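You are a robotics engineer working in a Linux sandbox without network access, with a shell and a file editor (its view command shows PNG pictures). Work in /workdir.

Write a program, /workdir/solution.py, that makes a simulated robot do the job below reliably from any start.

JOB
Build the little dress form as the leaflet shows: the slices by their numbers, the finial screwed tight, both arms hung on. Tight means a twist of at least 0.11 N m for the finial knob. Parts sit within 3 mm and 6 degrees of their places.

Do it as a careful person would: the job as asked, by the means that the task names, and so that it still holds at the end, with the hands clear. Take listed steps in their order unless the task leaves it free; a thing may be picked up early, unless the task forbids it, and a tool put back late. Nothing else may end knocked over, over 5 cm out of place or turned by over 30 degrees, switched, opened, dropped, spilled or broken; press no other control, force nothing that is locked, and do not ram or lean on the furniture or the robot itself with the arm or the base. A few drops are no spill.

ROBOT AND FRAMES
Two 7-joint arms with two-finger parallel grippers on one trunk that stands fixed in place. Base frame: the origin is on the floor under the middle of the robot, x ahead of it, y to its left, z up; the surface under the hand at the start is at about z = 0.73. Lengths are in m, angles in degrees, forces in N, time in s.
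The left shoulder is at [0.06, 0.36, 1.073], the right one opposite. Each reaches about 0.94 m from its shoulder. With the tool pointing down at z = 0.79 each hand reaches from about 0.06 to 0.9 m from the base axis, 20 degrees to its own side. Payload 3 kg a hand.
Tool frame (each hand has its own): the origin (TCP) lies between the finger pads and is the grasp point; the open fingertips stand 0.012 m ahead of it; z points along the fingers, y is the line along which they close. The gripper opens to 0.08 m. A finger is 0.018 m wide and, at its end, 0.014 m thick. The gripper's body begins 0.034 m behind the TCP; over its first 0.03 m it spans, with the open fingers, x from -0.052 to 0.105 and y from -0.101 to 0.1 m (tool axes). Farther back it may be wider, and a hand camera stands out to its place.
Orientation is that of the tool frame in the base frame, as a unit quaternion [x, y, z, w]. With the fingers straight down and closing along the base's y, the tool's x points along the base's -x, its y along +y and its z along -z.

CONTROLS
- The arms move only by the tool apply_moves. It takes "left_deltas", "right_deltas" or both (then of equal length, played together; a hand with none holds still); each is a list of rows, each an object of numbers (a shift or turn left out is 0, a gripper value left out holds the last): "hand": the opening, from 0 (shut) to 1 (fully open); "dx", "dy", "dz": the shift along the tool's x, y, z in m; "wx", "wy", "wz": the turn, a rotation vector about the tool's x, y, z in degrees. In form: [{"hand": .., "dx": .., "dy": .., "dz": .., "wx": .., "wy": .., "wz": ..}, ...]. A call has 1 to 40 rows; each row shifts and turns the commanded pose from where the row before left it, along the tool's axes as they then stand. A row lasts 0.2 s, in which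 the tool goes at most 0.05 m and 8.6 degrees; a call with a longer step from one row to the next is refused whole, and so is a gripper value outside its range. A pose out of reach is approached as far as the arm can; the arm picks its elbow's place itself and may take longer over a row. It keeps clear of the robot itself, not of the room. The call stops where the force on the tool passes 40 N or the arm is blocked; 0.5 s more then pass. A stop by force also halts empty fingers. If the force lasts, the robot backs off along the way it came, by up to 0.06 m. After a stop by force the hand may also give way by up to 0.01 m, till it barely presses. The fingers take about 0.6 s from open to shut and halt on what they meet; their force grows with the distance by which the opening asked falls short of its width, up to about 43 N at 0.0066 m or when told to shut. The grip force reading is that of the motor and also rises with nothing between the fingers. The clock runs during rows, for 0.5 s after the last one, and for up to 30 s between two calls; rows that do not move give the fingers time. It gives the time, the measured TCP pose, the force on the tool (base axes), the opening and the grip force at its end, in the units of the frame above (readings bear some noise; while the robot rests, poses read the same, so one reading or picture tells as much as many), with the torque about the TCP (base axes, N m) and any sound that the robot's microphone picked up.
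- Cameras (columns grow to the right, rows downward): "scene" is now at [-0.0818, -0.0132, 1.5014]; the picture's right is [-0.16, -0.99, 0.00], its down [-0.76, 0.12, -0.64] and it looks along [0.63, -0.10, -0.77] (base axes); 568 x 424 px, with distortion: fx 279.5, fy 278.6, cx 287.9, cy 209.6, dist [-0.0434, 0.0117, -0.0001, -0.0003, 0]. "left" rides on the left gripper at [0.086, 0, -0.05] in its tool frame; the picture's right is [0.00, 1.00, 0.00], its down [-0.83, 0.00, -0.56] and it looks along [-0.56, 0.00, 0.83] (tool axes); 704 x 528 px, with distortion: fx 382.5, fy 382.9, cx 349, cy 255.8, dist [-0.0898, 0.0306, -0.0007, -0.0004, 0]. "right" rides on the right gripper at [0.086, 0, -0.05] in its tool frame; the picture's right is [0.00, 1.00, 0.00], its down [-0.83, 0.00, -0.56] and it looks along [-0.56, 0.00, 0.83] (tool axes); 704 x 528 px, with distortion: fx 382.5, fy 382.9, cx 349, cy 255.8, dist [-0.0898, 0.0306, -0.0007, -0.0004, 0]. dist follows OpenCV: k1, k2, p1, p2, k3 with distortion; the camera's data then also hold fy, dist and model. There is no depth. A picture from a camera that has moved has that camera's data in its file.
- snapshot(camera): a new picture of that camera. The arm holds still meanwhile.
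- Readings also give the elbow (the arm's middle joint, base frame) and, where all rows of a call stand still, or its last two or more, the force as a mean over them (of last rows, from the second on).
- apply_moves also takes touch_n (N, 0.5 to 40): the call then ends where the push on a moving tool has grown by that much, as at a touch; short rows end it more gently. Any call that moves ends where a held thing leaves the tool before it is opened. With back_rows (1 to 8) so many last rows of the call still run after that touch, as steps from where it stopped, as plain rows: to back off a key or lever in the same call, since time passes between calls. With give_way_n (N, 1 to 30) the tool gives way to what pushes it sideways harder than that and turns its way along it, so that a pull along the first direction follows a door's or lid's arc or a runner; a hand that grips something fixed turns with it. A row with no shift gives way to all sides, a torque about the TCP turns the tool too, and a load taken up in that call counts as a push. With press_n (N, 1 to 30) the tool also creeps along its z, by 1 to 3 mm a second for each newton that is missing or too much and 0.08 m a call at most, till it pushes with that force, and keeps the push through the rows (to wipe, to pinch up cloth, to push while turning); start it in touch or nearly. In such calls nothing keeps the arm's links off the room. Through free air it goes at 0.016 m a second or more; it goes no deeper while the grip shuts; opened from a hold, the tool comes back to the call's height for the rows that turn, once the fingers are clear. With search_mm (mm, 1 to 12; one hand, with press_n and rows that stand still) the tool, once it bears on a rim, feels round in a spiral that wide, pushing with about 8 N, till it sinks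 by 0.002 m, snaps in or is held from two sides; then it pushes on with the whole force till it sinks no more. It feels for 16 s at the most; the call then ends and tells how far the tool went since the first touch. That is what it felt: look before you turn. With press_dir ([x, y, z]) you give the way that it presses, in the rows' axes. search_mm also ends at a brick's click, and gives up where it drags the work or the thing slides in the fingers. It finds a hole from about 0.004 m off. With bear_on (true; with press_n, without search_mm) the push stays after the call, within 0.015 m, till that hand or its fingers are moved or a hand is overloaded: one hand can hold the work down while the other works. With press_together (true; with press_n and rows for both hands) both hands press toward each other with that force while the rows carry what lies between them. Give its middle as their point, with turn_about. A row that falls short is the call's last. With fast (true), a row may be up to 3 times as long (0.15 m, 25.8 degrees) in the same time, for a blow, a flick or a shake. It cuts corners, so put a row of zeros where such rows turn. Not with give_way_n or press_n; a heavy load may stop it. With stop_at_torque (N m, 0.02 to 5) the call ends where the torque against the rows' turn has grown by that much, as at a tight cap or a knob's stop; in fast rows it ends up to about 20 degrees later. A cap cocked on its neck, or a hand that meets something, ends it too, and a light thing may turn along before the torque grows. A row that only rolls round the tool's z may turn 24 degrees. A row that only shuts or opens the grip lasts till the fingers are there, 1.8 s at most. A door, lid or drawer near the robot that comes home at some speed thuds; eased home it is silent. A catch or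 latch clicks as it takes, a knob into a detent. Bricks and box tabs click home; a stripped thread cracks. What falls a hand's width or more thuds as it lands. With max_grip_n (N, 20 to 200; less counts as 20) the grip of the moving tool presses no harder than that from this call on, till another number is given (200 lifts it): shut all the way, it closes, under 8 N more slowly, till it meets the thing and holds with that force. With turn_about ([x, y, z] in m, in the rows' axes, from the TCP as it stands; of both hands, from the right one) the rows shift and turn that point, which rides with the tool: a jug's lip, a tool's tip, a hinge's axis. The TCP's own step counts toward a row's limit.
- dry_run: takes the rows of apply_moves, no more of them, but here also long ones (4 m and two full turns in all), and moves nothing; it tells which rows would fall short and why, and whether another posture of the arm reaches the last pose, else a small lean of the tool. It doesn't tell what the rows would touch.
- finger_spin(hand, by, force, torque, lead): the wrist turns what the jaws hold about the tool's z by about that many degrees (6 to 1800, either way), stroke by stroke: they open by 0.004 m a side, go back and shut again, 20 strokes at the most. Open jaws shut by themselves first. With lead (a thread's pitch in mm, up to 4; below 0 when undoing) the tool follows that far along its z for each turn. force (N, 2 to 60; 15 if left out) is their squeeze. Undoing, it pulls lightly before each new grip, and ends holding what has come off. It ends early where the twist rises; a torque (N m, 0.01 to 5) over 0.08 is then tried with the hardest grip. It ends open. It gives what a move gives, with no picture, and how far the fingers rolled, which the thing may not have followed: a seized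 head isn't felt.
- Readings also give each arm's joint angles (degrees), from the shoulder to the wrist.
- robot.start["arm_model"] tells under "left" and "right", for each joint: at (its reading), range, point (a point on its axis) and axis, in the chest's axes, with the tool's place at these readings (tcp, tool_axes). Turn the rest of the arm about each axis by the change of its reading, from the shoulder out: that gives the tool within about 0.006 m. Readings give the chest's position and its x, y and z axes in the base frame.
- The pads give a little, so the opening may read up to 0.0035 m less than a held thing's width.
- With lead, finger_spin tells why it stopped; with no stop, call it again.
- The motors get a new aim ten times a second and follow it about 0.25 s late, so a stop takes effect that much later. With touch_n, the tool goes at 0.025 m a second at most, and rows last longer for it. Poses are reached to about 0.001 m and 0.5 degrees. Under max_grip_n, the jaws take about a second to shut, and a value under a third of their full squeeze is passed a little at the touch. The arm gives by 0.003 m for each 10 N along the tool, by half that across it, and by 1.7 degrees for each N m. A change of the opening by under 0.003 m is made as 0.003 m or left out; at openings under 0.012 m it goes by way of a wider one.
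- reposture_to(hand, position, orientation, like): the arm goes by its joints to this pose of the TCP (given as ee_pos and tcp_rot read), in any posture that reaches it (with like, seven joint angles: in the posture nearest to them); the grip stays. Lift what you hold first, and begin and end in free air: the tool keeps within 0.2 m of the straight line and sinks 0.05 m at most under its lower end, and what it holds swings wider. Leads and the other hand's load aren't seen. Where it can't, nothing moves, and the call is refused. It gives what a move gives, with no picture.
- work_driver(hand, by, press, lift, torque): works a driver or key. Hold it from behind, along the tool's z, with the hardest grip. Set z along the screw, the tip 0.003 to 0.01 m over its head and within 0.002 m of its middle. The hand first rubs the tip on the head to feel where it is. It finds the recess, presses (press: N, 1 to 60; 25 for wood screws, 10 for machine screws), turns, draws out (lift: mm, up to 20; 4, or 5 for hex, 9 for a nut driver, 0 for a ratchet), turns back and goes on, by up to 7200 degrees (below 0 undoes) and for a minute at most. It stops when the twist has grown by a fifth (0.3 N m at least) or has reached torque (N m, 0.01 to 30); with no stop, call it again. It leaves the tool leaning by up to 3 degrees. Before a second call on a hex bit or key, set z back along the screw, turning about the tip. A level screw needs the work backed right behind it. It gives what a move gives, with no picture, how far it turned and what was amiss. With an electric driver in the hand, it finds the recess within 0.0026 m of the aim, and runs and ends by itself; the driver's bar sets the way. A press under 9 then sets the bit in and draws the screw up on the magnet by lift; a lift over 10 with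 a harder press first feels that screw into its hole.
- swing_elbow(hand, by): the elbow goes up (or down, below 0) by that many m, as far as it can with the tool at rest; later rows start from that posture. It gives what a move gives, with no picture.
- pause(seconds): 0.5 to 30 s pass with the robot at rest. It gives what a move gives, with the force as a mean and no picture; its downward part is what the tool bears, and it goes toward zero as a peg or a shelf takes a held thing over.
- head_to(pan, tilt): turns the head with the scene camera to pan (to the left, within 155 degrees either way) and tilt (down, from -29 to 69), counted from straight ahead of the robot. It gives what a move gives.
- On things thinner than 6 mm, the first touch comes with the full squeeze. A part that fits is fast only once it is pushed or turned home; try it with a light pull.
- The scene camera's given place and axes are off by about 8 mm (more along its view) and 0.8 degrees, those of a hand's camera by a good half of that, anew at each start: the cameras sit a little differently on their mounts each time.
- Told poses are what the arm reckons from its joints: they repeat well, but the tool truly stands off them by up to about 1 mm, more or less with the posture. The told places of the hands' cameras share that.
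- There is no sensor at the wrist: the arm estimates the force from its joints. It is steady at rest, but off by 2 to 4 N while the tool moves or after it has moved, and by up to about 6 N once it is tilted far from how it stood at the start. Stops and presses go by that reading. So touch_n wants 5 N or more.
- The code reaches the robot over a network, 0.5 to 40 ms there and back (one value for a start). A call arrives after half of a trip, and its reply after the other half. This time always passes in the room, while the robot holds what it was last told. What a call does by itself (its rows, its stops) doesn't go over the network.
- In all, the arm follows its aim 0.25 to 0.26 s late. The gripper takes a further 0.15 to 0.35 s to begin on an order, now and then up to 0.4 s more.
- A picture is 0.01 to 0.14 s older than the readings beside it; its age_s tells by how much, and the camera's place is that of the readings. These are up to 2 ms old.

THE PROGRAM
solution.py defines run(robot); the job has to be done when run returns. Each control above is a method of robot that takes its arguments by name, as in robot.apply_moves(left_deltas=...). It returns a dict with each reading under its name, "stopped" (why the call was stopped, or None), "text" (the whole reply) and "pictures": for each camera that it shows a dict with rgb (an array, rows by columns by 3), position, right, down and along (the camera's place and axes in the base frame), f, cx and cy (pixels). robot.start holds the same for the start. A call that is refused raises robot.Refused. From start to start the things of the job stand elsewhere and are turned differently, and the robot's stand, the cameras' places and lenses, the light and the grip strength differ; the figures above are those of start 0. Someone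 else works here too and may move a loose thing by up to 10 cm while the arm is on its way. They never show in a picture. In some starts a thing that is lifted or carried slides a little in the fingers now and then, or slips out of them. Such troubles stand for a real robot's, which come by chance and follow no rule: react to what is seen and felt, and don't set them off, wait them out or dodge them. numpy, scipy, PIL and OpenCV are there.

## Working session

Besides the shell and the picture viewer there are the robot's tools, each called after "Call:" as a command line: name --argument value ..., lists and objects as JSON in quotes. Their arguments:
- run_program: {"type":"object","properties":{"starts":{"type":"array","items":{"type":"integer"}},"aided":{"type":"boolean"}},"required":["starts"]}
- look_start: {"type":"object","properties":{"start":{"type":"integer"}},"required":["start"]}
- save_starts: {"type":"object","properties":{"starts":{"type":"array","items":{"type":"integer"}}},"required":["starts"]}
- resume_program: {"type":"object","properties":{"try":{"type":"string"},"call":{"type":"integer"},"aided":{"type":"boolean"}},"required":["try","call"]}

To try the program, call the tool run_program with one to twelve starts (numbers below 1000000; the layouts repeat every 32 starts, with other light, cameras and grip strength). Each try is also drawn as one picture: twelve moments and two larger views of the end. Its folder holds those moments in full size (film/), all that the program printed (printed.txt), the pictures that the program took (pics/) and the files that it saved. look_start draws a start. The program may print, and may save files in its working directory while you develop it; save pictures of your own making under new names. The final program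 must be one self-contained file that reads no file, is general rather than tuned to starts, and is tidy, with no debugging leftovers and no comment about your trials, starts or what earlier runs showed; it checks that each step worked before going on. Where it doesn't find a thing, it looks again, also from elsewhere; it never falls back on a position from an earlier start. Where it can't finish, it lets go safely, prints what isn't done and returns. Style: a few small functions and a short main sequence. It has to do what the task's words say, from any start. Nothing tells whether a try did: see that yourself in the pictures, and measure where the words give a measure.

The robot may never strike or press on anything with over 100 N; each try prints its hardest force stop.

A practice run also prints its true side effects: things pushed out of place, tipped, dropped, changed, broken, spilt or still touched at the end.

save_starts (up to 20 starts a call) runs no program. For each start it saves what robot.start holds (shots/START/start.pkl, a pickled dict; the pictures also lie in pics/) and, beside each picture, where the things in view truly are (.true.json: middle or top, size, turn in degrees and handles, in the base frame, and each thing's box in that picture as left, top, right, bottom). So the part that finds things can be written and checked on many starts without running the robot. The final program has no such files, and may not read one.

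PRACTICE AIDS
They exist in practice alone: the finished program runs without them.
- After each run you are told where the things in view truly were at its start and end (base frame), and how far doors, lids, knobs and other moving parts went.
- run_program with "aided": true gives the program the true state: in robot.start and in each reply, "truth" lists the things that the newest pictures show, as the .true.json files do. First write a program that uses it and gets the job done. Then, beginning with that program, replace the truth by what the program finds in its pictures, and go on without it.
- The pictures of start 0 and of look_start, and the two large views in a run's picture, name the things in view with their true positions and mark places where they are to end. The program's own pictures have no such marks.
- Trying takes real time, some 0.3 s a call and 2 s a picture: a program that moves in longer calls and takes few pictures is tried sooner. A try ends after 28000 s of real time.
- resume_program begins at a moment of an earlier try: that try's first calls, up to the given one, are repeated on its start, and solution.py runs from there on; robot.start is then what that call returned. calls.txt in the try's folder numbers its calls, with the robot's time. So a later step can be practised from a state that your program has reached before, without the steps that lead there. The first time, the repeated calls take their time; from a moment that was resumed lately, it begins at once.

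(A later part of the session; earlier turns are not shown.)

Call:
run_program --starts '[210,211,212,213,214,215,216,217,218,219,220,221]'

```text
start 210: the program ran to its end; ended at 1156 s after 676 calls; force stops 1, the hardest at 40 N; side effects: none; picture: runs/057_start210/film.png
truly, at the start (base frame, m): dress form stand middle [0.64, 0.0, 0.78], turned -90.0 degrees; hem slice middle [0.707, -0.168, 0.753], turned -148.0 degrees; hip slice middle [0.494, 0.314, 0.753], turned -57.0 degrees; belly slice middle [0.624, -0.361, 0.753], turned -169.0 degrees; waist slice middle [0.736, 0.26, 0.753], turned -117.0 degrees; midriff slice middle [0.568, -0.223, 0.753], turned 54.0 degrees; rib slice middle [0.64, 0.415, 0.753], turned -38.0 degrees; bust slice middle [0.621, 0.135, 0.753], turned 7.0 degrees; shoulder slice middle [0.501, -0.331, 0.754], turned 0.0 degrees; form neck middle [0.75, -0.037, 0.759], turned 133.0 degrees; neck disc middle [0.505, 0.0, 0.749], turned -90.0 degrees; form arm middle [0.72, -0.405, 0.797], turned -90.0 degrees; form arm middle [0.72, -0.305, 0.797], turned 90.0 degrees; finial knob middle [0.492, 0.204, 0.75], turned -160.0 degrees; green work board middle [0.62, 0.0, 0.782], turned -90.0 degrees; dress form leaflet middle [0.902, 0.043, 0.863], turned -89.0 degrees
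truly, at the end (base frame, m): dress form stand middle [0.64, 0.0, 0.78], turned -90.0 degrees; hem slice middle [0.641, 0.0, 0.828], turned -90.0 degrees; hip slice middle [0.641, 0.0, 0.848], turned -91.0 degrees; belly slice middle [0.64, 0.0, 0.868], turned -91.0 degrees; waist slice middle [0.639, 0.0, 0.888], turned -92.0 degrees; midriff slice middle [0.637, 0.0, 0.908], turned -91.0 degrees; rib slice middle [0.636, 0.0, 0.927], turned -90.0 degrees; bust slice middle [0.636, 0.0, 0.947], turned -89.0 degrees; shoulder slice middle [0.639, 0.0, 0.968], turned -90.0 degrees; form neck middle [0.64, 0.0, 0.993], turned -179.0 degrees; neck disc middle [0.64, 0.0, 1.002], turned -104.0 degrees; form arm middle [0.64, 0.05, 0.936], turned 90.0 degrees; form arm middle [0.64, -0.05, 0.936], turned -90.0 degrees; finial knob middle [0.64, 0.0, 1.019], turned 141.0 degrees
Trouble: the hem did not go into its place
The dress form is built.

start 211: the program ran to its end; ended at 1101 s after 604 calls; force stops 0; side effects: none; picture: runs/057_start211/film.png
truly, at the start (base frame, m): dress form stand middle [0.681, -0.009, 0.78], turned 103.0 degrees; hem slice middle [0.717, -0.21, 0.753], turned -82.0 degrees; hip slice middle [0.465, 0.372, 0.753], turned 50.0 degrees; belly slice middle [0.642, -0.405, 0.753], turned 118.0 degrees; waist slice middle [0.773, 0.207, 0.753], turned 100.0 degrees; midriff slice middle [0.461, -0.251, 0.753], turned -125.0 degrees; rib slice middle [0.686, 0.419, 0.753], turned -149.0 degrees; bust slice middle [0.586, 0.261, 0.753], turned -179.0 degrees; shoulder slice middle [0.515, -0.37, 0.754], turned -95.0 degrees; form neck middle [0.491, 0.112, 0.759], turned 140.0 degrees; neck disc middle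 [0.51, -0.01, 0.749], turned -90.0 degrees; form arm middle [0.725, -0.415, 0.797], turned -90.0 degrees; form arm middle [0.725, -0.315, 0.797], turned 90.0 degrees; finial knob middle [0.746, -0.124, 0.75], turned 123.0 degrees; green work board middle [0.625, -0.01, 0.782], turned -90.0 degrees
truly, at the end (base frame, m): dress form stand middle [0.681, -0.009, 0.78], turned 103.0 degrees; hem slice middle [0.68, -0.009, 0.828], turned 103.0 degrees; hip slice middle [0.68, -0.009, 0.848], turned 102.0 degrees; belly slice middle [0.68, -0.009, 0.868], turned 102.0 degrees; waist slice middle [0.682, -0.009, 0.888], turned 102.0 degrees; midriff slice middle [0.684, -0.008, 0.908], turned 103.0 degrees; rib slice middle [0.685, -0.008, 0.927], turned 104.0 degrees; bust slice middle [0.684, -0.008, 0.947], turned 104.0 degrees; shoulder slice middle [0.681, -0.009, 0.968], turned 102.0 degrees; form neck middle [0.681, -0.009, 0.993], turned 101.0 degrees; neck disc middle [0.68, -0.009, 1.002], turned -116.0 degrees; form arm middle [0.692, -0.057, 0.936], turned -78.0 degrees; form arm middle [0.67, 0.039, 0.936], turned 102.0 degrees; finial knob middle [0.681, -0.009, 1.019], turned 166.0 degrees
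The dress form is built.

start 212: the program ran to its end; ended at 1192 s after 632 calls; force stops 0; side effects: none; picture: runs/057_start212/film.png
truly, at the start (base frame, m): dress form stand middle [0.595, -0.01, 0.78], turned -90.0 degrees; hem slice middle [0.692, -0.192, 0.753], turned 124.0 degrees; hip slice middle [0.495, 0.287, 0.753], turned -15.0 degrees; belly slice middle [0.577, -0.387, 0.753], turned -167.0 degrees; waist slice middle [0.709, 0.093, 0.753], turned 94.0 degrees; midriff slice middle [0.531, -0.229, 0.753], turned 135.0 degrees; rib slice middle [0.749, 0.271, 0.751], turned -18.0 degrees; bust slice middle [0.62, 0.21, 0.753], turned -11.0 degrees; shoulder slice middle [0.434, -0.326, 0.754], turned 96.0 degrees; form neck middle [0.517, -0.142, 0.759], turned -32.0 degrees; neck disc middle [0.46, -0.01, 0.749], turned -90.0 degrees; form arm middle [0.675, -0.415, 0.797], turned -90.0 degrees; form arm middle [0.675, -0.315, 0.797], turned 90.0 degrees; finial knob middle [0.722, -0.038, 0.75], turned -158.0 degrees; green work board middle [0.575, -0.01, 0.782], turned -90.0 degrees
truly, at the end (base frame, m): dress form stand middle [0.595, -0.01, 0.78], turned -90.0 degrees; hem slice middle [0.596, -0.01, 0.828], turned -91.0 degrees; hip slice middle [0.596, -0.01, 0.848], turned -92.0 degrees; belly slice middle [0.596, -0.01, 0.868], turned -91.0 degrees; waist slice middle [0.594, -0.01, 0.888], turned -91.0 degrees; midriff slice middle [0.592, -0.011, 0.908], turned -89.0 degrees; rib slice middle [0.591, -0.011, 0.927], turned -88.0 degrees; bust slice middle [0.591, -0.01, 0.947], turned -89.0 degrees; shoulder slice middle [0.595, -0.01, 0.968], turned -90.0 degrees; form neck middle [0.595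, -0.01, 0.993], turned -3.0 degrees; neck disc middle [0.595, -0.01, 1.002], turned -77.0 degrees; form arm middle [0.596, 0.039, 0.936], turned 90.0 degrees; form arm middle [0.595, -0.06, 0.936], turned -90.0 degrees; finial knob middle [0.595, -0.01, 1.019], turned 174.0 degrees
The dress form is built.

start 213: the program ran to its end; ended at 1219 s after 634 calls; force stops 0; side effects: none; picture: runs/057_start213/film.png
truly, at the start (base frame, m): dress form stand middle [0.692, 0.073, 0.78], turned -93.0 degrees; hem slice middle [0.739, -0.045, 0.753], turned -177.0 degrees; hip slice middle [0.455, 0.404, 0.753], turned -26.0 degrees; belly slice middle [0.652, -0.307, 0.753], turned -162.0 degrees; waist slice middle [0.723, 0.229, 0.753], turned -106.0 degrees; midriff slice middle [0.522, -0.174, 0.753], turned 159.0 degrees; rib slice middle [0.736, 0.465, 0.753], turned -73.0 degrees; bust slice middle [0.588, 0.339, 0.753], turned -117.0 degrees; shoulder slice middle [0.519, -0.318, 0.754], turned -32.0 degrees; form neck middle [0.505, 0.037, 0.759], turned -90.0 degrees; neck disc middle [0.503, 0.082, 0.749], turned -89.0 degrees; form arm middle [0.725, -0.32, 0.797], turned -89.0 degrees; form arm middle [0.723, -0.22, 0.797], turned 91.0 degrees; finial knob middle [0.593, -0.1, 0.75], turned 113.0 degrees; green work board middle [0.618, 0.083, 0.782], turned -89.0 degrees
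truly, at the end (base frame, m): dress form stand middle [0.638, 0.073, 0.78], turned -68.0 degrees; hem slice middle [0.639, 0.074, 0.828], turned -69.0 degrees; hip slice middle [0.639, 0.074, 0.848], turned -70.0 degrees; belly slice middle [0.639, 0.074, 0.868], turned -72.0 degrees; waist slice middle [0.637, 0.073, 0.888], turned -71.0 degrees; midriff slice middle [0.635, 0.072, 0.908], turned -70.0 degrees; rib slice middle [0.634, 0.071, 0.927], turned -70.0 degrees; bust slice middle [0.634, 0.071, 0.947], turned -70.0 degrees; shoulder slice middle [0.637, 0.073, 0.968], turned -70.0 degrees; form neck middle [0.638, 0.073, 0.993], turned -66.0 degrees; neck disc middle [0.638, 0.073, 1.002], turned -96.0 degrees; form arm middle [0.62, 0.12, 0.936], turned 111.0 degrees; form arm middle [0.655, 0.027, 0.936], turned -70.0 degrees; finial knob middle [0.638, 0.073, 1.019], turned -162.0 degrees
The dress form is built.

start 214: the program ran to its end; ended at 1177 s after 700 calls; force stops 0; side effects: none; picture: runs/057_start214/film.png
truly, at the start (base frame, m): dress form stand middle [0.651, -0.115, 0.78], turned -89.0 degrees; hem slice middle [0.726, -0.313, 0.753], turned -81.0 degrees; hip slice middle [0.497, 0.184, 0.753], turned 4.0 degrees; belly slice middle [0.653, -0.464, 0.753], turned 11.0 degrees; waist slice middle [0.766, 0.004, 0.753], turned 9.0 degrees; midriff slice middle [0.596, -0.326, 0.753], turned -164.0 degrees; rib slice middle [0.784, 0.212, 0.753], turned -157.0 degrees; bust slice middle [0.632, 0.088, 0.753], turned -65.0 degrees; shoulder slice middle [0.552, -0.514, 0.754], turned 111.0 degrees; form neck middle [0.758, -0.228, 0.759], turned -15.0 degrees; neck disc middle [0.516, -0.117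, 0.749], turned -89.0 degrees; form arm middle [0.738, -0.518, 0.797], turned -89.0 degrees; form arm middle [0.736, -0.418, 0.797], turned 91.0 degrees; finial knob middle [0.486, -0.245, 0.75], turned 169.0 degrees; green work board middle [0.631, -0.115, 0.782], turned -89.0 degrees
truly, at the end (base frame, m): dress form stand middle [0.651, -0.115, 0.78], turned -89.0 degrees; hem slice middle [0.652, -0.115, 0.828], turned -88.0 degrees; hip slice middle [0.652, -0.115, 0.848], turned -89.0 degrees; belly slice middle [0.651, -0.116, 0.868], turned -89.0 degrees; waist slice middle [0.649, -0.116, 0.888], turned -88.0 degrees; midriff slice middle [0.647, -0.117, 0.908], turned -87.0 degrees; rib slice middle [0.646, -0.117, 0.927], turned -86.0 degrees; bust slice middle [0.646, -0.118, 0.947], turned -87.0 degrees; shoulder slice middle [0.65, -0.117, 0.968], turned -89.0 degrees; form neck middle [0.65, -0.118, 0.993], turned -1.0 degrees; neck disc middle [0.65, -0.118, 1.002], turned -90.0 degrees; form arm middle [0.649, -0.068, 0.936], turned 91.0 degrees; form arm middle [0.651, -0.167, 0.936], turned -89.0 degrees; finial knob middle [0.65, -0.118, 1.019], turned 175.0 degrees
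Trouble: the belly is not seen on the form
Trouble: the bust did not go into its place
The dress form is built.

start 215: the program ran to its end; ended at 1101 s after 627 calls; force stops 0; side effects: none; picture: runs/057_start215/film.png
truly, at the start (base frame, m): dress form stand middle [0.665, 0.165, 0.78], turned 161.0 degrees; hem slice middle [0.709, -0.081, 0.753], turned -135.0 degrees; hip slice middle [0.541, 0.391, 0.753], turned -90.0 degrees; belly slice middle [0.65, -0.277, 0.753], turned 1.0 degrees; waist slice middle [0.757, 0.308, 0.753], turned 64.0 degrees; midriff slice middle [0.485, -0.138, 0.753], turned 73.0 degrees; rib slice middle [0.792, 0.476, 0.753], turned 126.0 degrees; bust slice middle [0.627, 0.332, 0.753], turned -103.0 degrees; shoulder slice middle [0.476, -0.294, 0.754], turned -29.0 degrees; form neck middle [0.482, 0.165, 0.759], turned -133.0 degrees; neck disc middle [0.513, 0.102, 0.749], turned -91.0 degrees; form arm middle [0.722, -0.306, 0.797], turned -91.0 degrees; form arm middle [0.723, -0.206, 0.797], turned 89.0 degrees; finial knob middle [0.495, 0.02, 0.75], turned -1.0 degrees; green work board middle [0.628, 0.101, 0.782], turned -91.0 degrees
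truly, at the end (base frame, m): dress form stand middle [0.637, 0.07, 0.78], turned 136.0 degrees; hem slice middle [0.635, 0.069, 0.828], turned 137.0 degrees; hip slice middle [0.635, 0.069, 0.848], turned 136.0 degrees; belly slice middle [0.635, 0.07, 0.868], turned 136.0 degrees; waist slice middle [0.636, 0.071, 0.888], turned 136.0 degrees; midriff slice middle [0.638, 0.073, 0.908], turned 137.0 degrees; rib slice middle [0.639, 0.074, 0.927], turned 137.0 degrees; bust slice middle [0.639, 0.073, 0.947], turned 136.0 degrees; shoulder slice middle [0.637, 0.071, 0.968], turned 135.0 degrees; form neck middle [0.636, 0.07, 0.993], turned -133.0 degrees; neck disc middle [0.637, 0.071, 1.002], turned -67.0 degrees; form arm middle [0.671, 0.035, 0.936], turned -45.0 degrees; form arm middle [0.601, 0.105, 0.936], turned 135.0 degrees; finial knob middle [0.636, 0.07, 1.019], turned -135.0 degrees
The dress form is built.

start 216: the program ran to its end; ended at 1153 s after 678 calls; force stops 0; side effects: none; picture: runs/057_start216/film.png
truly, at the start (base frame, m): dress form stand middle [0.621, -0.206, 0.78], turned 161.0 degrees; hem slice middle [0.755, -0.269, 0.753], turned 94.0 degrees; hip slice middle [0.573, 0.252, 0.753], turned 31.0 degrees; belly slice middle [0.651, -0.456, 0.753], turned 134.0 degrees; waist slice middle [0.758, 0.106, 0.753], turned -11.0 degrees; midriff slice middle [0.543, -0.355, 0.753], turned 131.0 degrees; rib slice middle [0.75, 0.324, 0.753], turned 22.0 degrees; bust slice middle [0.595, 0.124, 0.753], turned 80.0 degrees; shoulder slice middle [0.477, -0.485, 0.754], turned 68.0 degrees; form neck middle [0.76, 0.031, 0.759], turned 88.0 degrees; neck disc middle [0.51, -0.11, 0.749],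 turned -90.0 degrees; form arm middle [0.726, -0.515, 0.797], turned -90.0 degrees; form arm middle [0.725, -0.415, 0.797], turned 90.0 degrees; finial knob middle [0.74, -0.064, 0.75], turned -3.0 degrees; green work board middle [0.625, -0.11, 0.782], turned -90.0 degrees
truly, at the end (base frame, m): dress form stand middle [0.614, -0.041, 0.78], turned 161.0 degrees; hem slice middle [0.613, -0.042, 0.828], turned 161.0 degrees; hip slice middle [0.613, -0.042, 0.848], turned 160.0 degrees; belly slice middle [0.613, -0.041, 0.868], turned 160.0 degrees; waist slice middle [0.613, -0.039, 0.888], turned 159.0 degrees; midriff slice middle [0.614, -0.037, 0.908], turned 160.0 degrees; rib slice middle [0.615, -0.036, 0.927], turned 162.0 degrees; bust slice middle [0.615, -0.037, 0.947], turned 162.0 degrees; shoulder slice middle [0.614, -0.04, 0.968], turned 160.0 degrees; form neck middle [0.613, -0.041, 0.993], turned -19.0 degrees; neck disc middle [0.613, -0.041, 1.002], turned -124.0 degrees; form arm middle [0.66, -0.057, 0.936], turned -20.0 degrees; form arm middle [0.567, -0.024, 0.936], turned 160.0 degrees; finial knob middle [0.613, -0.041, 1.019], turned 111.0 degrees
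The dress form is built.

start 217: the program ran to its end; ended at 1167 s after 647 calls; force stops 0; side effects: none; picture: runs/057_start217/film.png
truly, at the start (base frame, m): dress form stand middle [0.576, -0.047, 0.78], turned 173.0 degrees; hem slice middle [0.754, -0.074, 0.753], turned 169.0 degrees; hip slice middle [0.477, 0.401, 0.753], turned -79.0 degrees; belly slice middle [0.652, -0.322, 0.753], turned 20.0 degrees; waist slice middle [0.793, 0.366, 0.751], turned -124.0 degrees; midriff slice middle [0.534, -0.174, 0.753], turned -97.0 degrees; rib slice middle [0.701, 0.463, 0.753], turned 176.0 degrees; bust slice middle [0.607, 0.248, 0.753], turned -141.0 degrees; shoulder slice middle [0.499, -0.26, 0.754], turned 9.0 degrees; form neck middle [0.551, 0.414, 0.759], turned 39.0 degrees; neck disc middle [0.512, 0.055, 0.749], turned -89.0 degrees; form arm middle [0.737, -0.345, 0.797], turned -89.0 degrees; form arm middle [0.734, -0.245, 0.797], turned 91.0 degrees; finial knob middle [0.82, 0.166, 0.741], turned -25.0 degrees; green work board middle [0.627, 0.057, 0.782], turned -89.0 degrees
truly, at the end (base frame, m): dress form stand middle [0.618, -0.003, 0.78], turned 148.0 degrees; hem slice middle [0.618, -0.004, 0.828], turned 149.0 degrees; hip slice middle [0.618, -0.004, 0.848], turned 147.0 degrees; belly slice middle [0.618, -0.004, 0.868], turned 147.0 degrees; waist slice middle [0.618, -0.002, 0.888], turned 148.0 degrees; midriff slice middle [0.619, 0.0, 0.908], turned 150.0 degrees; rib slice middle [0.62, 0.0, 0.927], turned 150.0 degrees; bust slice middle [0.62, 0.001, 0.947], turned 150.0 degrees; shoulder slice middle [0.618, -0.003, 0.968], turned 148.0 degrees; form neck middle [0.618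, -0.003, 0.993], turned -34.0 degrees; neck disc middle [0.617, -0.003, 1.002], turned -93.0 degrees; form arm middle [0.66, -0.029, 0.936], turned -32.0 degrees; form arm middle [0.576, 0.023, 0.936], turned 148.0 degrees; finial knob middle [0.618, -0.003, 1.019], turned -3.0 degrees
The dress form is built.

start 218: the program ran to its end; ended at 1123 s after 648 calls; force stops 0; side effects: none; picture: runs/057_start218/film.png
truly, at the start (base frame, m): dress form stand middle [0.639, 0.072, 0.78], turned 67.0 degrees; hem slice middle [0.662, -0.104, 0.753], turned 172.0 degrees; hip slice middle [0.496, 0.483, 0.752], turned 146.0 degrees; belly slice middle [0.586, -0.294, 0.753], turned 102.0 degrees; waist slice middle [0.66, 0.218, 0.753], turned -96.0 degrees; midriff slice middle [0.447, -0.208, 0.753], turned 79.0 degrees; rib slice middle [0.67, 0.309, 0.753], turned 163.0 degrees; bust slice middle [0.528, 0.259, 0.753], turned 132.0 degrees; shoulder slice middle [0.468, -0.322, 0.754], turned -94.0 degrees; form neck middle [0.588, 0.363, 0.759], turned -124.0 degrees; neck disc middle [0.459, 0.038, 0.749], turned -89.0 degrees; form arm middle [0.679, -0.364, 0.797], turned -89.0 degrees; form arm middle [0.678, -0.265, 0.797], turned 91.0 degrees; finial knob middle [0.486, -0.01, 0.75], turned -110.0 degrees; green work board middle [0.574, 0.039, 0.782], turned -89.0 degrees; dress form leaflet middle [0.9, -0.01, 0.863], turned -97.0 degrees
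truly, at the end (base frame, m): dress form stand middle [0.639, 0.072, 0.78], turned 67.0 degrees; hem slice middle [0.638, 0.072, 0.828], turned 68.0 degrees; hip slice middle [0.638, 0.073, 0.848], turned 66.0 degrees; belly slice middle [0.639, 0.072, 0.868], turned 66.0 degrees; waist slice middle [0.64, 0.071, 0.888], turned 66.0 degrees; midriff slice middle [0.643, 0.07, 0.908], turned 66.0 degrees; rib slice middle [0.644, 0.07, 0.927], turned 67.0 degrees; bust slice middle [0.644, 0.07, 0.947], turned 67.0 degrees; shoulder slice middle [0.64, 0.071, 0.968], turned 66.0 degrees; form neck middle [0.64, 0.071, 0.993], turned -114.0 degrees; neck disc middle [0.64, 0.071, 1.002], turned -98.0 degrees; form arm middle [0.62, 0.026, 0.936], turned -113.0 degrees; form arm middle [0.66, 0.117, 0.936], turned 66.0 degrees; finial knob middle [0.64, 0.071, 1.019], turned -135.0 degrees
Trouble: the rib did not go into its place
The dress form is built.

start 219: the program ran to its end; ended at 1260 s after 778 calls; force stops 0; side effects: none; picture: runs/057_start219/film.png
truly, at the start (base frame, m): dress form stand middle [0.605, -0.068, 0.78], turned 30.0 degrees; hem slice middle [0.618, -0.22, 0.753], turned -82.0 degrees; hip slice middle [0.391, 0.377, 0.753], turned 103.0 degrees; belly slice middle [0.543, -0.369, 0.753], turned -63.0 degrees; waist slice middle [0.66, 0.167, 0.753], turned -106.0 degrees; midriff slice middle [0.383, -0.233, 0.753], turned 158.0 degrees; rib slice middle [0.656, 0.376, 0.753], turned 49.0 degrees; bust slice middle [0.528, 0.156, 0.753], turned -14.0 degrees; shoulder slice middle [0.376, -0.336, 0.754], turned -13.0 degrees; form neck middle [0.5, 0.243, 0.759], turned 55.0 degrees; neck disc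 middle [0.413, -0.019, 0.749], turned -90.0 degrees; form arm middle [0.626, -0.425, 0.797], turned -90.0 degrees; form arm middle [0.626, -0.325, 0.797], turned 90.0 degrees; finial knob middle [0.383, 0.032, 0.75], turned -154.0 degrees; green work board middle [0.528, -0.02, 0.782], turned -90.0 degrees; dress form leaflet middle [0.845, -0.112, 0.863], turned -88.0 degrees
truly, at the end (base frame, m): dress form stand middle [0.605, -0.068, 0.78], turned 30.0 degrees; hem slice middle [0.603, -0.067, 0.828], turned 30.0 degrees; hip slice middle [0.604, -0.067, 0.848], turned 29.0 degrees; belly slice middle [0.604, -0.067, 0.868], turned 29.0 degrees; waist slice middle [0.605, -0.069, 0.888], turned 29.0 degrees; midriff slice middle [0.606, -0.071, 0.908], turned 30.0 degrees; rib slice middle [0.607, -0.071, 0.927], turned 31.0 degrees; bust slice middle [0.607, -0.072, 0.947], turned 32.0 degrees; shoulder slice middle [0.606, -0.069, 0.968], turned 30.0 degrees; form neck middle [0.605, -0.068, 0.993], turned 27.0 degrees; neck disc middle [0.605, -0.069, 1.002], turned -67.0 degrees; form arm middle [0.563, -0.093, 0.936], turned -150.0 degrees; form arm middle [0.648, -0.043, 0.936], turned 30.0 degrees; finial knob middle [0.605, -0.068, 1.019], turned 143.0 degrees
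Trouble: the left arm did not get to its posture
Trouble: the right arm did not get to its posture
The dress form is built.

start 220: the program ran to its end; ended at 1334 s after 830 calls; force stops 0; side effects: none; picture: runs/057_start220/film.png
truly, at the start (base frame, m): dress form stand middle [0.825, 0.044, 0.78], turned 88.0 degrees; hem slice middle [0.766, -0.118, 0.753], turned -2.0 degrees; hip slice middle [0.611, 0.423, 0.753], turned 138.0 degrees; belly slice middle [0.744, -0.301, 0.753], turned 163.0 degrees; waist slice middle [0.808, 0.192, 0.753], turned 132.0 degrees; midriff slice middle [0.642, -0.186, 0.753], turned 3.0 degrees; rib slice middle [0.761, 0.376, 0.753], turned 80.0 degrees; bust slice middle [0.695, 0.216, 0.753], turned -51.0 degrees; shoulder slice middle [0.571, -0.327, 0.754], turned 63.0 degrees; form neck middle [0.555, 0.319, 0.759], turned -79.0 degrees; neck disc middle [0.599, 0.03, 0.749], turned -90.0 degrees; form arm middle [0.818, -0.373, 0.797], turned -90.0 degrees; form arm middle [0.817, -0.273, 0.797], turned 90.0 degrees; finial knob middle [0.65, -0.096, 0.75], turned -61.0 degrees; green work board middle [0.714, 0.031, 0.782], turned -90.0 degrees
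truly, at the end (base frame, m): dress form stand middle [0.703, -0.001, 0.78], turned 113.0 degrees; hem slice middle [0.702, -0.002, 0.828], turned 113.0 degrees; hip slice middle [0.703, -0.002, 0.848], turned 113.0 degrees; belly slice middle [0.703, -0.002, 0.868], turned 113.0 degrees; waist slice middle [0.705, -0.001, 0.888], turned 114.0 degrees; midriff slice middle [0.707, 0.0, 0.907], turned 115.0 degrees; rib slice middle [0.708, 0.001, 0.927], turned 115.0 degrees; bust slice middle [0.708, 0.001, 0.947], turned 114.0 degrees; shoulder slice middle [0.705, -0.001, 0.968], turned 114.0 degrees; form neck middle [0.599, -0.181, 0.753], turned -80.0 degrees; neck disc middle [0.608, -0.181, 0.753], turned -89.0 degrees; form arm middle [0.818, -0.373, 0.797], turned -90.0 degrees; form arm middle [0.817, -0.274, 0.797], turned 90.0 degrees; finial knob middle [0.631, -0.18, 0.75], turned -76.0 degrees
Trouble: the neck is not seen on the form
Trouble: the neck is not seen on the form
Trouble: the neck is not seen on the form
Trouble: the neck is not seen on the form
Trouble: the neck is not seen on the form
Trouble: the neck is not seen on the form
Not done: mounting the finial, tightening the finial, mounting the first arm, mounting the second arm, straightening the form

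start 221: the program ran to its end; ended at 1081 s after 617 calls; force stops 0; side effects: none; picture: runs/057_start221/film.png
truly, at the start (base frame, m): dress form stand middle [0.623, -0.006, 0.78], turned -101.0 degrees; hem slice middle [0.539, -0.203, 0.753], turned -36.0 degrees; hip slice middle [0.384, 0.374, 0.753], turned -96.0 degrees; belly slice middle [0.5, -0.333, 0.753], turned 84.0 degrees; waist slice middle [0.641, 0.244, 0.753], turned 126.0 degrees; midriff slice middle [0.375, -0.237, 0.753], turned -163.0 degrees; rib slice middle [0.553, 0.358, 0.753], turned -51.0 degrees; bust slice middle [0.512, 0.194, 0.753], turned -142.0 degrees; shoulder slice middle [0.383, -0.389, 0.754], turned 135.0 degrees; form neck middle [0.681, 0.11, 0.759], turned -108.0 degrees; neck disc middle [0.409, -0.004, 0.749], turned -89.0 degrees; form arm middle [0.631, -0.406, 0.797], turned -89.0 degrees; form arm middle [0.629, -0.306, 0.797], turned 91.0 degrees; finial knob middle [0.628, 0.15, 0.75], turned -96.0 degrees; green work board middle [0.524, -0.003, 0.782], turned -89.0 degrees; dress form leaflet middle [0.846, -0.065, 0.863], turned -81.0 degrees
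truly, at the end (base frame, m): dress form stand middle [0.594, -0.033, 0.78], turned -101.0 degrees; hem slice middle [0.595, -0.033, 0.828], turned -101.0 degrees; hip slice middle [0.595, -0.034, 0.848], turned -102.0 degrees; belly slice middle [0.594, -0.033, 0.868], turned -102.0 degrees; waist slice middle [0.592, -0.033, 0.888], turned -103.0 degrees; midriff slice middle [0.59, -0.033, 0.908], turned -102.0 degrees; rib slice middle [0.589, -0.033, 0.927], turned -101.0 degrees; bust slice middle [0.589, -0.033, 0.947], turned -100.0 degrees; shoulder slice middle [0.593, -0.033, 0.968], turned -101.0 degrees; form neck middle [0.593, -0.033, 0.993], turned -104.0 degrees; neck disc middle [0.594, -0.033, 1.002], turned -103.0 degrees; form arm middle [0.602, 0.015, 0.936], turned 80.0 degrees; form arm middle [0.584, -0.082, 0.936], turned -101.0 degrees; finial knob middle [0.593, -0.033, 1.019], turned 134.0 degrees
The dress form is built.
```

```bash
cd /workdir/runs/057_start220; ls; ls pics | wc -l; head -5 calls.txt; sed -n '490,600p' calls.txt | cut -c1-150
```

```text
calls.txt
film
film.png
pics
printed.txt
solution.py
324
1 1.7 s reposture_to
2 3.8 s reposture_to
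3 4.9 s head_to
4 4.9 s snapshot
5 8.3 s apply_moves
490 835.3 s pause
491 835.3 s snapshot
492 836.7 s reposture_to
493 837.7 s pause
494 837.8 s snapshot
495 839.1 s apply_moves
496 840.8 s apply_moves
497 842.0 s apply_moves
498 843.9 s apply_moves
499 845.0 s pause
500 845.0 s snapshot
501 846.2 s apply_moves
502 847.7 s apply_moves
503 850.0 s reposture_to
504 851.9 s reposture_to
505 853.8 s reposture_to
506 857.0 s reposture_to
507 859.5 s reposture_to
508 860.9 s reposture_to
509 861.9 s pause
510 862.0 s snapshot
511 866.1 s apply_moves
512 867.1 s apply_moves
513 869.8 s apply_moves
514 871.2 s apply_moves
515 872.7 s apply_moves
516 873.8 s pause
517 873.8 s snapshot
518 876.8 s reposture_to
519 878.7 s reposture_to
520 880.5 s reposture_to
521 882.4 s reposture_to
522 883.5 s reposture_to
523 884.6 s pause
524 884.6 s snapshot
525 886.5 s apply_moves
526 887.5 s pause
527 887.6 s snapshot
528 889.5 s apply_moves
529 890.6 s pause
530 890.6 s snapshot
531 891.9 s apply_moves
532 895.1 s apply_moves
533 912.1 s apply_moves
534 913.6 s apply_moves
535 914.6 s reposture_to
536 915.6 s pause
537 915.7 s snapshot
538 917.5 s apply_moves
539 918.5 s pause
540 918.6 s snapshot
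541 919.8 s apply_moves
542 920.6 s apply_moves
543 924.5 s reposture_to
544 926.4 s reposture_to
545 928.3 s reposture_to
546 930.0 s reposture_to
547 931.0 s pause
548 931.0 s snapshot
549 932.4 s apply_moves
550 934.3 s apply_moves
551 935.4 s apply_moves
552 937.4 s apply_moves
553 938.4 s pause
554 938.5 s snapshot
555 939.9 s apply_moves
556 940.6 s apply_moves
557 941.4 s apply_moves
558 942.9 s reposture_to
559 946.0 s reposture_to
560 949.1 s reposture_to
561 950.2 s pause
562 950.2 s snapshot
563 953.2 s reposture_to
564 954.2 s pause
565 954.3 s snapshot
566 957.6 s apply_moves
567 961.5 s reposture_to
568 962.5 s reposture_to
569 963.5 s pause
570 963.6 s snapshot
571 965.9 s apply_moves
572 966.8 s reposture_to
573 967.9 s pause
574 967.9 s snapshot
575 971.1 s apply_moves
576 972.6 s apply_moves
577 975.4 s apply_moves
578 977.6 s apply_moves
579 979.2 s apply_moves
580 980.2 s pause
581 980.2 s snapshot
582 982.1 s reposture_to
583 985.7 s reposture_to
584 987.9 s reposture_to
585 990.0 s reposture_to
586 991.2 s reposture_to
587 992.2 s pause
588 992.3 s snapshot
589 994.4 s apply_moves
590 995.4 s pause
591 995.5 s snapshot
592 996.5 s apply_moves
593 997.3 s apply_moves
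594 999.8 s reposture_to
595 1001.7 s reposture_to
596 1003.5 s reposture_to
597 1004.7 s reposture_to
598 1005.7 s pause
599 1005.8 s snapshot
600 1007.1 s apply_moves
```

View /workdir/runs/057_start220/film.png

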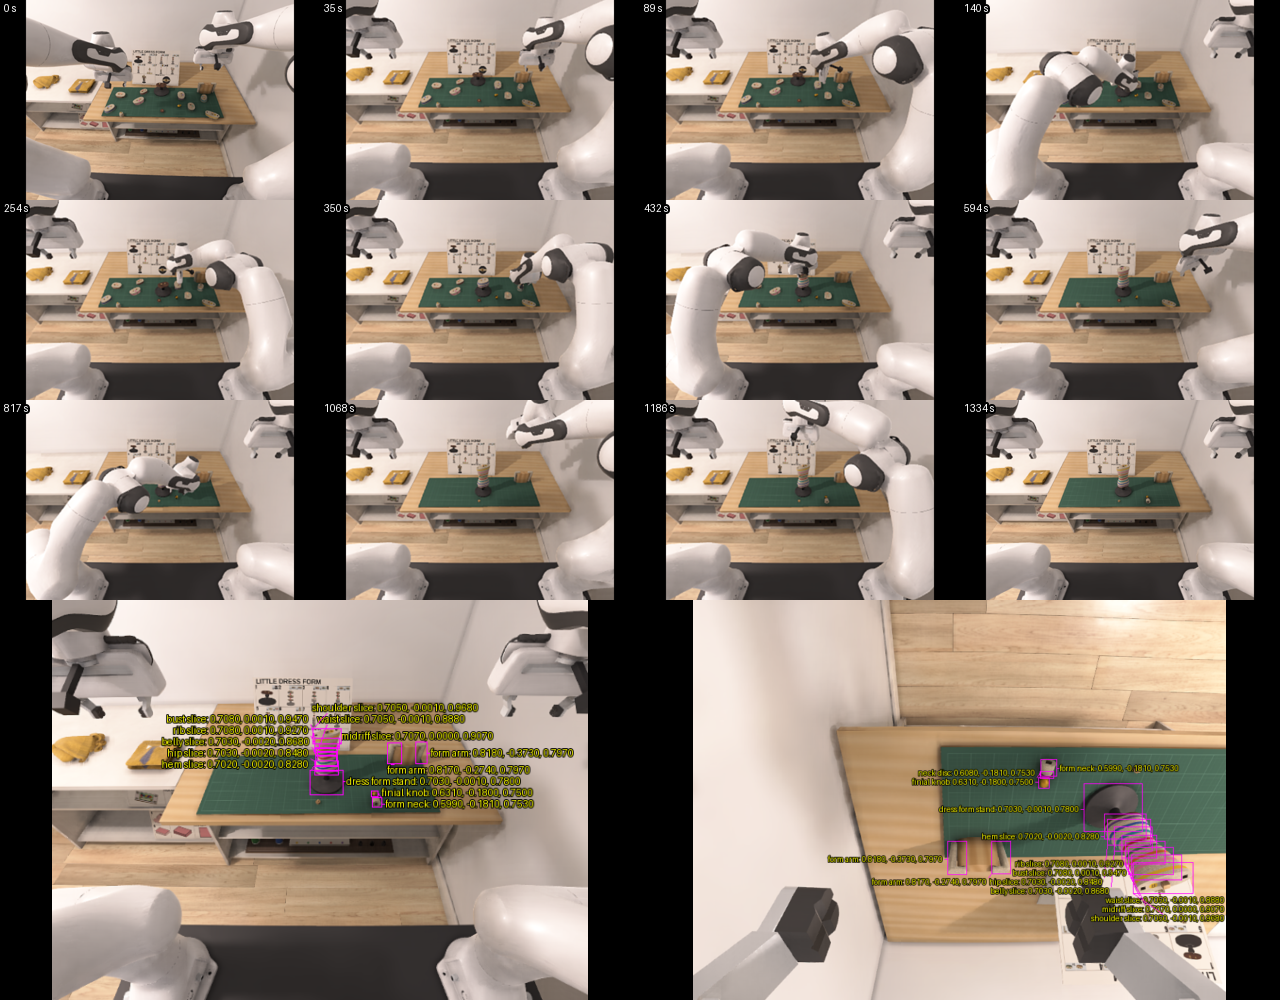

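```bash
cd /workdir; ls; ls src dev | head -200; wc -l src/*.py
```

```text
__pycache__
dev
pics
runs
shots
solution.py
src
start0
dev:
L.sh
X
a.txt
b.txt
cal.pkl
calib0.py
cam0.py
col.pkl
core.py
e.py
e1.py
e10.py
e11.py
e12.py
e13.py
e2.py
e3.py
e4.py
e5.py
e6.py
e7.py
e8.py
e9.py
e_force.py
e_full.py
e_mech.py
e_survey.py
e_t.py
ed.py
fin.py
finial_hold.pkl
finial_views.pkl
g2.py
g3.py
g4.py
geo.pkl
geo.py
lg.sh
lib0.py
m.png
m2.png
mhip.png
mk.sh
mneck.png
mont.py
o1.txt
o2.txt
p1.py
p10.py
p11.py
p12.py
p120.pkl
p13.py
p14.py
p15.py
p16.py
p2.py
p20.py
p21.py
p22.py
p23.py
p24.py
p3.py
p30.py
p31.py
p32.py
p33.py
p34.py
p35.py
p4.py
p40.py
p41.py
p42.py
p43.py
p44.py
p45.py
p46.py
p47.py
p48.py
p49.py
p5.py
p50.py
p6.py
p7.py
p8.py
p9.py
pp.py
pv.py
refine.py
resume.txt
scene_1.pkl
scene_11.pkl
scene_12.pkl
scene_14.pkl
scene_16.pkl
scene_20.pkl
scene_25.pkl
scene_28.pkl
scene_4.pkl
scene_5.pkl
scene_8.pkl
scene_9.pkl
sm.sh
sm2.sh
src_052
src_055
src_bak
st.pkl
st309.pkl
st389.pkl
t1.py
t10.py
t100.py
t101.py
t102.py
t103.py
t104.py
t105.py
t106.py
t107.py
t108.py
t109.py
t11.py
t110.py
t111.py
t112.py
t113.py
t114.py
t115.py
t116.py
t117.py
t12.py
t13.py
t14.py
t15.py
t16.py
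t17.py
t18.py
t19.py
t2.py
t20.py
t21.py
t22.py
t23.py
t24.py
t25.py
t26.py
t27.py
t28.py
t29.py
t3.py
t30.py
t31.py
t32.py
t33.py
t34.py
t35.py
t36.py
t37.py
t38.py
t39.py
t4.py
t40.py
t41.py
t42.py
t43.py
t44.py
t45.py
t46.py
t47.py
t48.py
t49.py
t5.py
t50.py
t51.py
t52.py
t53.py
t54.py
t55.py
t56.py
t57.py
t58.py
t59.py
t6.py
t60.py
t61.py
t62.py
t63.py
t64.py
t7.py
t70.py
t71.py
t72.py
t73.py
t74.py
t75.py
t76.py
t77.py
t78.py
   100 src/a_geom.py
    86 src/b_arm.py
   101 src/b_hand.py
   130 src/c_shape.py
   139 src/d_view.py
    84 src/e_calib.py
   232 src/f_search.py
   151 src/g_room.py
   311 src/h_plan.py
   171 src/i_look.py
   209 src/j_carry.py
   236 src/k_build.py
    82 src/l_main.py
  2032 total
```

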